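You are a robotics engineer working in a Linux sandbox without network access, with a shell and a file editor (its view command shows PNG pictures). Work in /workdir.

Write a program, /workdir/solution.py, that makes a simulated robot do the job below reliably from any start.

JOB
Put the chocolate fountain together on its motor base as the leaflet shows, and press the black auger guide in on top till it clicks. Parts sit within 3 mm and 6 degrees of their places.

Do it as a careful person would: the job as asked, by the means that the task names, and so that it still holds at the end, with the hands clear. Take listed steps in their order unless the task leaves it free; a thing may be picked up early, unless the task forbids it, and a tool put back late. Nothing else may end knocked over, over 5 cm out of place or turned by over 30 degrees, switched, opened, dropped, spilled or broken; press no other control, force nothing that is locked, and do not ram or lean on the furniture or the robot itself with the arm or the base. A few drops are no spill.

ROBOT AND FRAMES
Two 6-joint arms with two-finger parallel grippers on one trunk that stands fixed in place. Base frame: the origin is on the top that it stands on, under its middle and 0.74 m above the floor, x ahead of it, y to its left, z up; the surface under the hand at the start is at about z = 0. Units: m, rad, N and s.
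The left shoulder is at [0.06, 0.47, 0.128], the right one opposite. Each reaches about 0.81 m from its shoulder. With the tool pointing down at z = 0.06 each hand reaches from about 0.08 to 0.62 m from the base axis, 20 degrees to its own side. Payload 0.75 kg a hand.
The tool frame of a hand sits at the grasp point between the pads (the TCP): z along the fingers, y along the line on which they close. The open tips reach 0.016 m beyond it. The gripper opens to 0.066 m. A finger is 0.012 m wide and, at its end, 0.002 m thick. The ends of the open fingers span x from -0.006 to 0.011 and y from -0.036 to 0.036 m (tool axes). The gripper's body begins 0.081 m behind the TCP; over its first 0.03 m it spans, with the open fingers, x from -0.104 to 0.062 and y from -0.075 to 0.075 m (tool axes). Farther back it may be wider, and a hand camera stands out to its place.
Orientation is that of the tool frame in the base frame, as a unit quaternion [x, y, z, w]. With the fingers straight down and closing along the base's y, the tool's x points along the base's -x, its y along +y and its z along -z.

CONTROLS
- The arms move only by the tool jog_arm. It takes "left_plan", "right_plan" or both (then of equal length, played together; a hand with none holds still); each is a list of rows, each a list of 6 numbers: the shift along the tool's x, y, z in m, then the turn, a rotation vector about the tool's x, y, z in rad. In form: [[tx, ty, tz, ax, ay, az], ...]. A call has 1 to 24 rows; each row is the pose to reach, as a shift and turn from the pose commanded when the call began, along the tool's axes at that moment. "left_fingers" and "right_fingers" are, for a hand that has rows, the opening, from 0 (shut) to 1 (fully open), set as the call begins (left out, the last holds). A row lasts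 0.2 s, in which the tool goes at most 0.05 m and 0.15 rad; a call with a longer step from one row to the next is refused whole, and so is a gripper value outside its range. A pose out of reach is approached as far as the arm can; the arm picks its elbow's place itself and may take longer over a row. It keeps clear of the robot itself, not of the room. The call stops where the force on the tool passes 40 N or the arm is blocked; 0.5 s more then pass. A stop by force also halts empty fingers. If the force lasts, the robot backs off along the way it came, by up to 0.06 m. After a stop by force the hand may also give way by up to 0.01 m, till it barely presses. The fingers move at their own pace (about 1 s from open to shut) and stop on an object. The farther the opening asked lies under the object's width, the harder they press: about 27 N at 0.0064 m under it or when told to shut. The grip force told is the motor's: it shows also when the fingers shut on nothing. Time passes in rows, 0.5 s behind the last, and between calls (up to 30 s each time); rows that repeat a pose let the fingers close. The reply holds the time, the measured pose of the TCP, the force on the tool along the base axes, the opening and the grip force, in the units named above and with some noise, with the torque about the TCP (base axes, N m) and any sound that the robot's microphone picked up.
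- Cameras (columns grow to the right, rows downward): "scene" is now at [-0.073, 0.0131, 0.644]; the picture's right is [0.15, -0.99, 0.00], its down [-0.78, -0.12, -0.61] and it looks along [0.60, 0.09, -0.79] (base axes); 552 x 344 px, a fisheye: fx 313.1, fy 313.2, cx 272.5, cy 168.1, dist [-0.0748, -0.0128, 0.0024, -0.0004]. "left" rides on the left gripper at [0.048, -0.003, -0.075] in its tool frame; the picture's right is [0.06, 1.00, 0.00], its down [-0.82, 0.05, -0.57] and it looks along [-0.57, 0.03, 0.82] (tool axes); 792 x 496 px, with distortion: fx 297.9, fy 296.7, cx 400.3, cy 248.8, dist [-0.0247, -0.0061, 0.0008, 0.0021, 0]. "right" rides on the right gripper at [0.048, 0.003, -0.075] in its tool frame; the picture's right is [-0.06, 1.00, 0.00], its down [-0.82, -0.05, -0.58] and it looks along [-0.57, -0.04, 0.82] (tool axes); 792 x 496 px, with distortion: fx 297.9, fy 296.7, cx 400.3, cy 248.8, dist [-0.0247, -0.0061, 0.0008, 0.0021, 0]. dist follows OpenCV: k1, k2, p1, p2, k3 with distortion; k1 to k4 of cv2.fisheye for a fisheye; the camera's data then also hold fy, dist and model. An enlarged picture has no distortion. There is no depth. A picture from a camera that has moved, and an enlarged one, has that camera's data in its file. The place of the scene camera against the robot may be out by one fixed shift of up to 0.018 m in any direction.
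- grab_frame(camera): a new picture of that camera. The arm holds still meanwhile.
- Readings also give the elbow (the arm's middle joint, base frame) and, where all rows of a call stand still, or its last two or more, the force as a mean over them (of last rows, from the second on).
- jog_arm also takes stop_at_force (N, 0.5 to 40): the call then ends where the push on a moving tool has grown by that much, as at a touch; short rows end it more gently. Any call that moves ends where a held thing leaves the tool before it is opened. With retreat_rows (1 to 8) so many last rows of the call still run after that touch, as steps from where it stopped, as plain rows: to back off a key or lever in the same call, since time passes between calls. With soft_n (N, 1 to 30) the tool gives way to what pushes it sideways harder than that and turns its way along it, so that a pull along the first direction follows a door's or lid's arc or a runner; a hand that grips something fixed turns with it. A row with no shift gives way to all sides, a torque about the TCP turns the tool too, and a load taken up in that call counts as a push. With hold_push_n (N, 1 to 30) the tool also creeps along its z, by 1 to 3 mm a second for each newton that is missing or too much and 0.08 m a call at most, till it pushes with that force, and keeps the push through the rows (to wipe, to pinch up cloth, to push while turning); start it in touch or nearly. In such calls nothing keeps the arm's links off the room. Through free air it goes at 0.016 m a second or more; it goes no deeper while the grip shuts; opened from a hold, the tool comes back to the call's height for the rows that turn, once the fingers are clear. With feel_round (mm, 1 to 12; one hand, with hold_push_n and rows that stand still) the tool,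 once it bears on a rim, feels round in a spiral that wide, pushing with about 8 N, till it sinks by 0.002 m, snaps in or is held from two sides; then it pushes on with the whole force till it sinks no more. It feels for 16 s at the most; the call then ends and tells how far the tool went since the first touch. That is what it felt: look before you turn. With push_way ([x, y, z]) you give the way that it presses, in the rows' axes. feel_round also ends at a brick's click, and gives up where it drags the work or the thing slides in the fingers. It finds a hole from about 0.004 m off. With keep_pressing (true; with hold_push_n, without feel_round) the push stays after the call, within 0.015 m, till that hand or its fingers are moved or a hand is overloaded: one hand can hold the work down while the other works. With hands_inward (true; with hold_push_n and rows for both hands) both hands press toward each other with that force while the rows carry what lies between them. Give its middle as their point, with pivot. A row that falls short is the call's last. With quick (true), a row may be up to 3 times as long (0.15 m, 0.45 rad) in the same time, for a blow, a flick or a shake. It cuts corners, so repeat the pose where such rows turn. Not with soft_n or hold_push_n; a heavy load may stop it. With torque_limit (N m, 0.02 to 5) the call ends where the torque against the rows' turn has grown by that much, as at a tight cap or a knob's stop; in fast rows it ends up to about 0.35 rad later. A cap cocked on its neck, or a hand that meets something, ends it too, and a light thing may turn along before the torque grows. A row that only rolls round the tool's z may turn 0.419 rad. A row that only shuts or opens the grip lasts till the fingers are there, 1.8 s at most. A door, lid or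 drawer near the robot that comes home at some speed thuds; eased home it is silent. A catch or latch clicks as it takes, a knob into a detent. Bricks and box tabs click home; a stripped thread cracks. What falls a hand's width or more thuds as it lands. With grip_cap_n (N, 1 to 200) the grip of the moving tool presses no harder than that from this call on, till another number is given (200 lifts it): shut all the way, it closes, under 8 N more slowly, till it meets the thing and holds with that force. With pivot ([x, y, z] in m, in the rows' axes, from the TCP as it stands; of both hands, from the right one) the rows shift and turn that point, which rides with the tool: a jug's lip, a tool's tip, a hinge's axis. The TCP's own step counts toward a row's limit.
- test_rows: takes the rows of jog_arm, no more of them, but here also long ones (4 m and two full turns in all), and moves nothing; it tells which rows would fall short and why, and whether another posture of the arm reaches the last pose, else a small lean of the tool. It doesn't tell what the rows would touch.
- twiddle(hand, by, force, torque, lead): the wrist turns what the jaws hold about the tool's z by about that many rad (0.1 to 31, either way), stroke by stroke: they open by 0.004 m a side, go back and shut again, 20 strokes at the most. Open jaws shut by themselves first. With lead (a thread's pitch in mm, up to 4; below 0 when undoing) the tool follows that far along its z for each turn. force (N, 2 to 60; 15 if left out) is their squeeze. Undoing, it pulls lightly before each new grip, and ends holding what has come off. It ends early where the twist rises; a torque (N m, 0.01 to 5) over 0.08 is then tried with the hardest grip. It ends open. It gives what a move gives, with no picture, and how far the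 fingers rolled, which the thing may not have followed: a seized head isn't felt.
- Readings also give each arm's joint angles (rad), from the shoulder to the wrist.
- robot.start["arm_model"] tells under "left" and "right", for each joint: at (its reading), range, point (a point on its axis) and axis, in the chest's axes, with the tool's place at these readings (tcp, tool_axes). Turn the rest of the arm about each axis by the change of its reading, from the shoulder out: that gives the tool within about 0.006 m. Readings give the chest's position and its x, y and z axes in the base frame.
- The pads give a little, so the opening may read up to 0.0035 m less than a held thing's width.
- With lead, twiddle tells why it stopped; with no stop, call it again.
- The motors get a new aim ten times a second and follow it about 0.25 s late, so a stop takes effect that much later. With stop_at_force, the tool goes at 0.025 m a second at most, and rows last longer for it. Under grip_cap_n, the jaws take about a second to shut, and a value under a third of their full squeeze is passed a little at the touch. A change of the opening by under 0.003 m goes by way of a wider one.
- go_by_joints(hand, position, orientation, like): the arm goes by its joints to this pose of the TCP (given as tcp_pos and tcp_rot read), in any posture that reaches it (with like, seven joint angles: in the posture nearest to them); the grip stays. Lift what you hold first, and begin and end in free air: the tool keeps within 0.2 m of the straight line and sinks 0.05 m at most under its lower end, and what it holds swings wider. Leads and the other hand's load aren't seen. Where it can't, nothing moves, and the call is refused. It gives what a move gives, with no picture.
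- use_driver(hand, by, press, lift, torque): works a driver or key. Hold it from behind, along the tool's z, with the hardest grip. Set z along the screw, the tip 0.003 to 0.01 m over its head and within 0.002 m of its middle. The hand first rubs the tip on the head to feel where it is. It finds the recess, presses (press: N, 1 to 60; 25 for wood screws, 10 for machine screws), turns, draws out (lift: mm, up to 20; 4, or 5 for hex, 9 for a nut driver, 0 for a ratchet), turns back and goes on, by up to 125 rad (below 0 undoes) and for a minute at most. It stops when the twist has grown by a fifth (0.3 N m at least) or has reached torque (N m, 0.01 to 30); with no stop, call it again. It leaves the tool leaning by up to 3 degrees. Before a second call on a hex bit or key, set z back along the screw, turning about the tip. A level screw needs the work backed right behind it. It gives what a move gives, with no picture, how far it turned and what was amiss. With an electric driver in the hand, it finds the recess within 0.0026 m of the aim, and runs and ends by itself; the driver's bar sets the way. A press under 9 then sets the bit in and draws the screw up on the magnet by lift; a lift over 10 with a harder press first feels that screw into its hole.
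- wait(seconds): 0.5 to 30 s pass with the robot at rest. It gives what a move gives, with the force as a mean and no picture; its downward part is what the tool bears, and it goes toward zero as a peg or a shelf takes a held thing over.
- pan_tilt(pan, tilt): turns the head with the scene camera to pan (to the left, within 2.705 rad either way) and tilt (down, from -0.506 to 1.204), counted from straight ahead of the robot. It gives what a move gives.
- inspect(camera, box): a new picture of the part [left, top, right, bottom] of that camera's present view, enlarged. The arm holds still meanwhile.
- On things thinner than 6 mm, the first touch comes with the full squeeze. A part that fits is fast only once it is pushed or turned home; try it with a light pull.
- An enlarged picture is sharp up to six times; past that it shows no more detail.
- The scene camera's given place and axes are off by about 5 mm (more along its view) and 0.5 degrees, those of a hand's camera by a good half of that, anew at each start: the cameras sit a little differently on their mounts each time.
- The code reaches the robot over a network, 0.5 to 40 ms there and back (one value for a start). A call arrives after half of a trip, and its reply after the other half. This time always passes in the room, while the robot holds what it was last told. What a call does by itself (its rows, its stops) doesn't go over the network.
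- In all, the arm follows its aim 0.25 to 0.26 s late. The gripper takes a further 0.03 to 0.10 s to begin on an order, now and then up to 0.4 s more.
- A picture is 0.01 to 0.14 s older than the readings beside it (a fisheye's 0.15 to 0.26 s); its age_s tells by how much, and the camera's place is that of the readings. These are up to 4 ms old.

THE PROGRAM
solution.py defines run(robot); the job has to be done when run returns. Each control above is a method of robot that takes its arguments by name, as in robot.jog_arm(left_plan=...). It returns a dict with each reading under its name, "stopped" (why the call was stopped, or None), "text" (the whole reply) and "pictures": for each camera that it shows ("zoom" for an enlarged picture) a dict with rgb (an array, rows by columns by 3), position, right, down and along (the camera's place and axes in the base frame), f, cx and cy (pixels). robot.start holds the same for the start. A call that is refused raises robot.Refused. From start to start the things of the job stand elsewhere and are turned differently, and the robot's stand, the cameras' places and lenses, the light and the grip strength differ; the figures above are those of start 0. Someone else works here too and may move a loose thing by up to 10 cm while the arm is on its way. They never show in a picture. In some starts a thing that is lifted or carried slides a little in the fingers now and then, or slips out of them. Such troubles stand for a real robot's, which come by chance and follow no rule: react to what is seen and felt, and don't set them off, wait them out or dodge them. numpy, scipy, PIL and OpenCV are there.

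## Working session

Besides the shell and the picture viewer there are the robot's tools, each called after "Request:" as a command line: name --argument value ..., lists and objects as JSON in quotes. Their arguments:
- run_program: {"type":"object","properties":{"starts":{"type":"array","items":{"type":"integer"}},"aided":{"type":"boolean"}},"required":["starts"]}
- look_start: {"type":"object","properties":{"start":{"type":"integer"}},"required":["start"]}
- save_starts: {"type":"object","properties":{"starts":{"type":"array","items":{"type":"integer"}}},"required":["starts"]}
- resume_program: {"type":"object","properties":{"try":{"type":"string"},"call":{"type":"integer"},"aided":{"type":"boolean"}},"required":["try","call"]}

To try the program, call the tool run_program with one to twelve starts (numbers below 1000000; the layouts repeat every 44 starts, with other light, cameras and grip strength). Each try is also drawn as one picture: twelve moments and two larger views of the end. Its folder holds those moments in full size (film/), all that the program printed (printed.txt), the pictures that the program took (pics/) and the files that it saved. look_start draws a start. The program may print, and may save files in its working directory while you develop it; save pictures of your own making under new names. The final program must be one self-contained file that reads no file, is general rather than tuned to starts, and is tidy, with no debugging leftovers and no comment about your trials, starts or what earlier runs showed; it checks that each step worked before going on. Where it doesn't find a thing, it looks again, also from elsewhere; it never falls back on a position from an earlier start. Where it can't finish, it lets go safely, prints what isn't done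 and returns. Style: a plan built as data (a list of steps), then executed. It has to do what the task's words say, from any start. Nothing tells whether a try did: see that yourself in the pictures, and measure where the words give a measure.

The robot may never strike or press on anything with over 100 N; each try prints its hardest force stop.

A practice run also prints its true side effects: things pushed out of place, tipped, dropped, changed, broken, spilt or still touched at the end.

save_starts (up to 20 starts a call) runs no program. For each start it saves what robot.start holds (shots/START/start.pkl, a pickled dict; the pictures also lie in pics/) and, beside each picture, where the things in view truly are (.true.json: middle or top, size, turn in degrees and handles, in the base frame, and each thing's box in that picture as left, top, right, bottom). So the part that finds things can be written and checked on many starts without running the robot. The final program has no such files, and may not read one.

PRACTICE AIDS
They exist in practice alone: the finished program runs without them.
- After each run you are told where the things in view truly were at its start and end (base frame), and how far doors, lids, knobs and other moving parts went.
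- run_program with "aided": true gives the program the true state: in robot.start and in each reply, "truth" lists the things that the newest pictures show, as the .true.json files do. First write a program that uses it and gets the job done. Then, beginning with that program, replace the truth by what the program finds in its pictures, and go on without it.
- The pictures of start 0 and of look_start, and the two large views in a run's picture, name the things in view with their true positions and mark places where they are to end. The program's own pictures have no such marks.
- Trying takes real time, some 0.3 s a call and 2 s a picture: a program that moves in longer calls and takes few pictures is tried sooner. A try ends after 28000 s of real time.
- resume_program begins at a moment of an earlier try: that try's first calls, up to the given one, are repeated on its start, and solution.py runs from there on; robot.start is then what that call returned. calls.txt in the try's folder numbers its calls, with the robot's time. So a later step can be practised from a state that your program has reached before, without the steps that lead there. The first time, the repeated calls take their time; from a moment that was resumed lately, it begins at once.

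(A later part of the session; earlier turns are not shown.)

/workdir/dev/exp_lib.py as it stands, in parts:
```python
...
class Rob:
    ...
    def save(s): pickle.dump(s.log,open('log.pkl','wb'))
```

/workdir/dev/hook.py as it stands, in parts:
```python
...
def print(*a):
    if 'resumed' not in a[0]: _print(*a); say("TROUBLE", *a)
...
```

```bash
cd /workdir; python3 - <<'E'
from PIL import Image, ImageDraw
import glob
R=sorted(glob.glob('runs/07[678]_start*'))
M=Image.new('RGB',(400*4,200*8))
for i,r in enumerate(R):
    im=Image.open(sorted(glob.glob(r+'/film/*.png'))[-1]).convert('RGB').resize((400,250)).crop((0,20,400,220))
    ImageDraw.Draw(im).text((4,4),r.split('start')[1],fill=(255,255,0)); M.paste(im,((i%4)*400,(i//4)*200))
M.save('v/end078.png'); print(len(R))
E
for r in runs/07[5678]_start*; do cmp -s solution.py $r/solution.py || echo differs $r; done
echo done: $(grep -l "^Done" runs/07[5678]_start*/printed.txt | wc -l)
echo slips: $(cat runs/07[5678]_start*/printed.txt | grep -c "left the tool") in $(grep -l "left the tool" runs/07[5678]_start*/printed.txt | wc -l)
echo not-where-it-was: $(grep -l "where it was" runs/07[5678]_start*/printed.txt | wc -l)
cat runs/07[5678]_start*/printed.txt | grep Trouble | grep -v "left the tool\|where it was"
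grep -n "open(\|pickle\|truth\|RESUME\|DROPS\|imwrite\|TODO" solution.py; grep -n "print(" solution.py; grep -n "^import\|^from" solution.py
```

```text
32
done: 44
slips: 7 in 6
not-where-it-was: 12
Trouble: the fingers don't get round the crown.
1914:                print(f"Trouble: {trouble}.")
1925:        print(f"Not done: {', '.join(step.part for step in steps)}.")
1927:        print("Done: all parts sit in their places, and the auger guide has clicked.")
9:import contextlib
10:import itertools
11:import re
12:from collections import namedtuple
14:import cv2
15:import numpy as np
16:from scipy.spatial import ConvexHull
17:from scipy.spatial.transform import Rotation
```

View /workdir/v/end078.png

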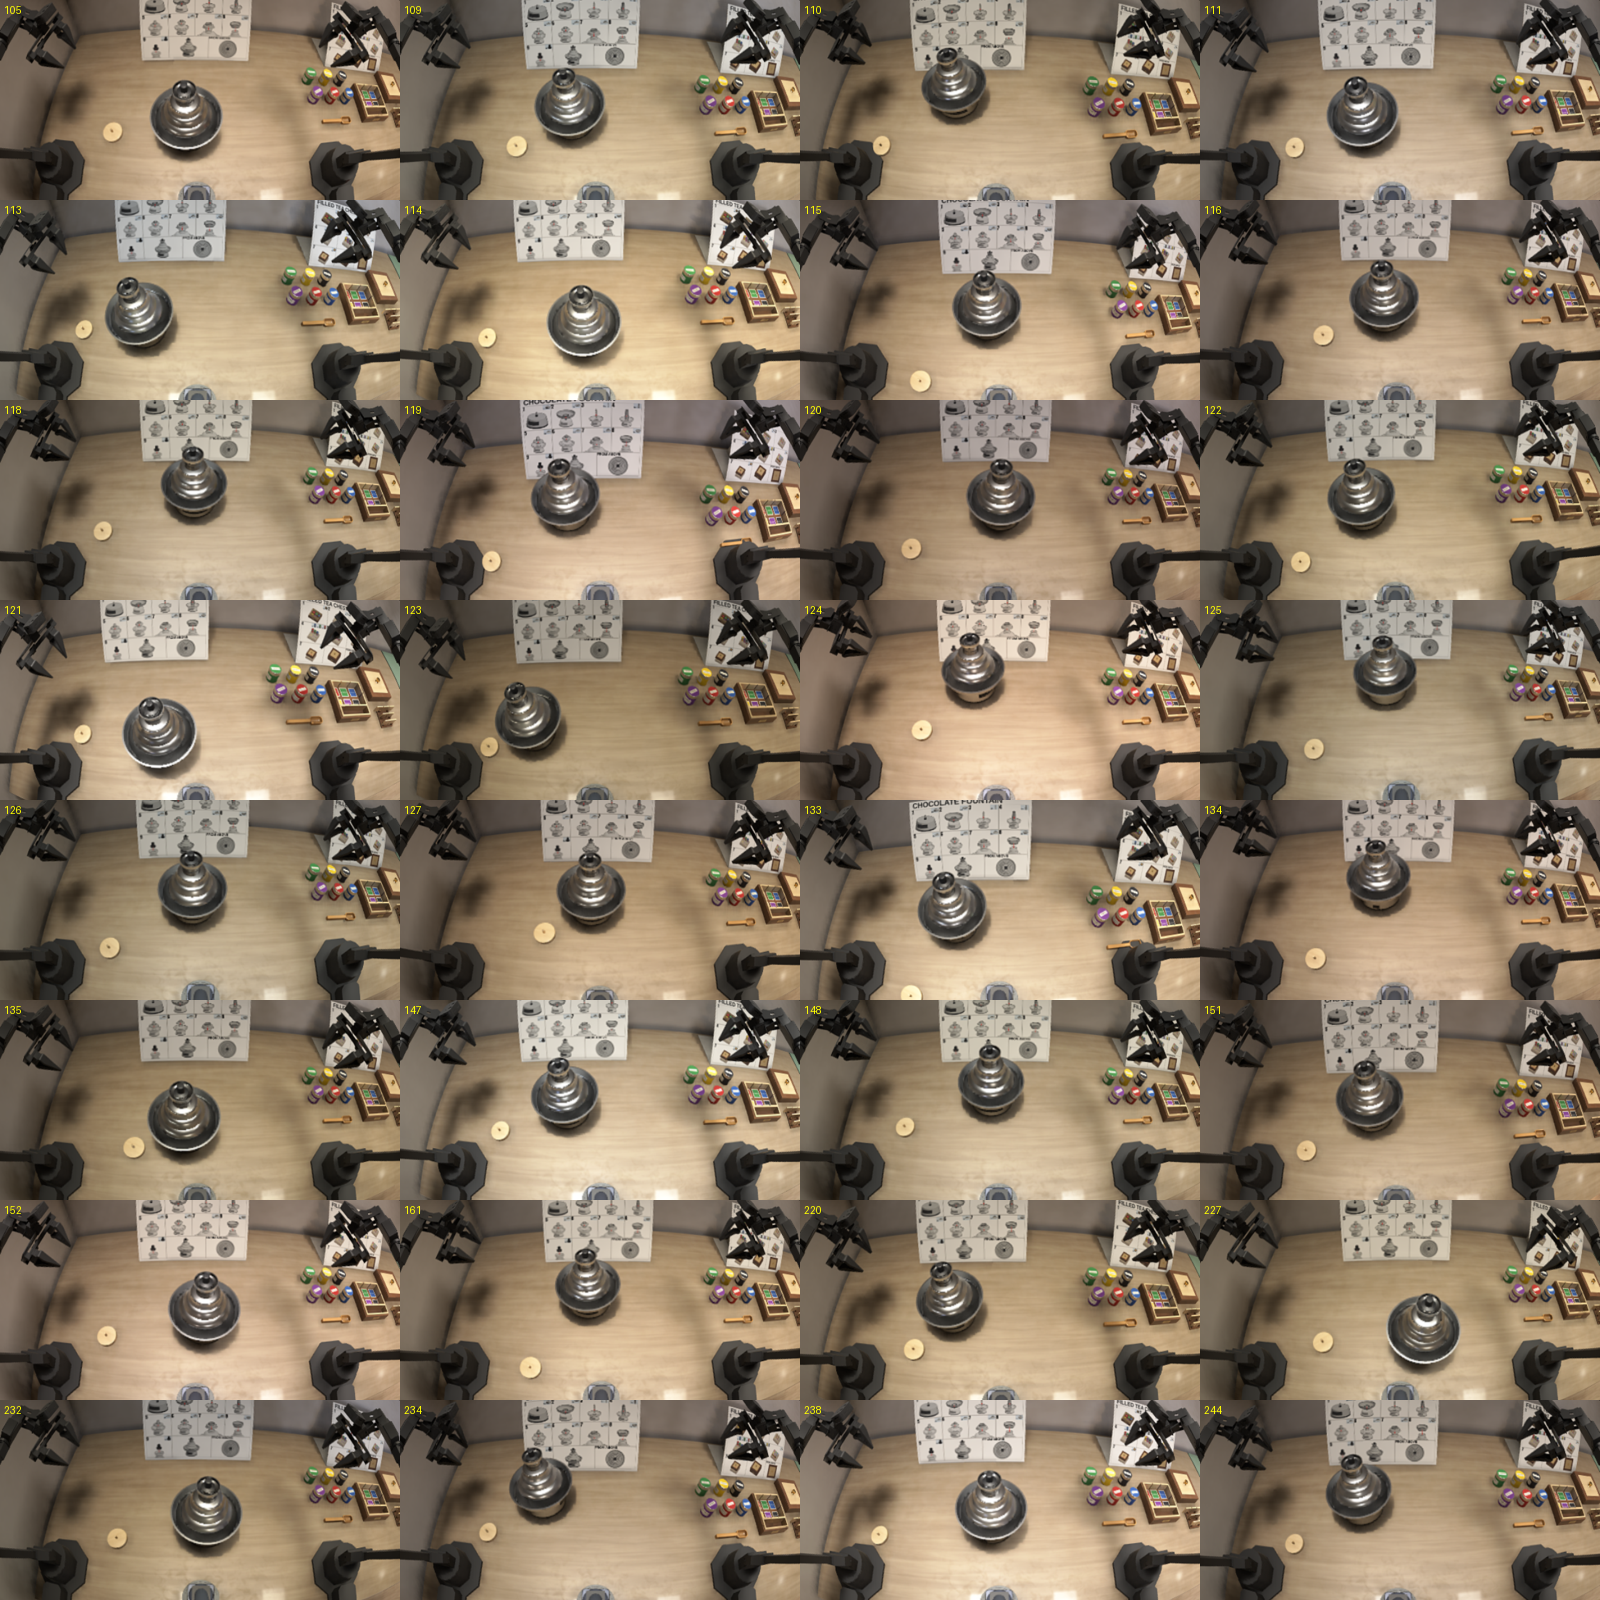

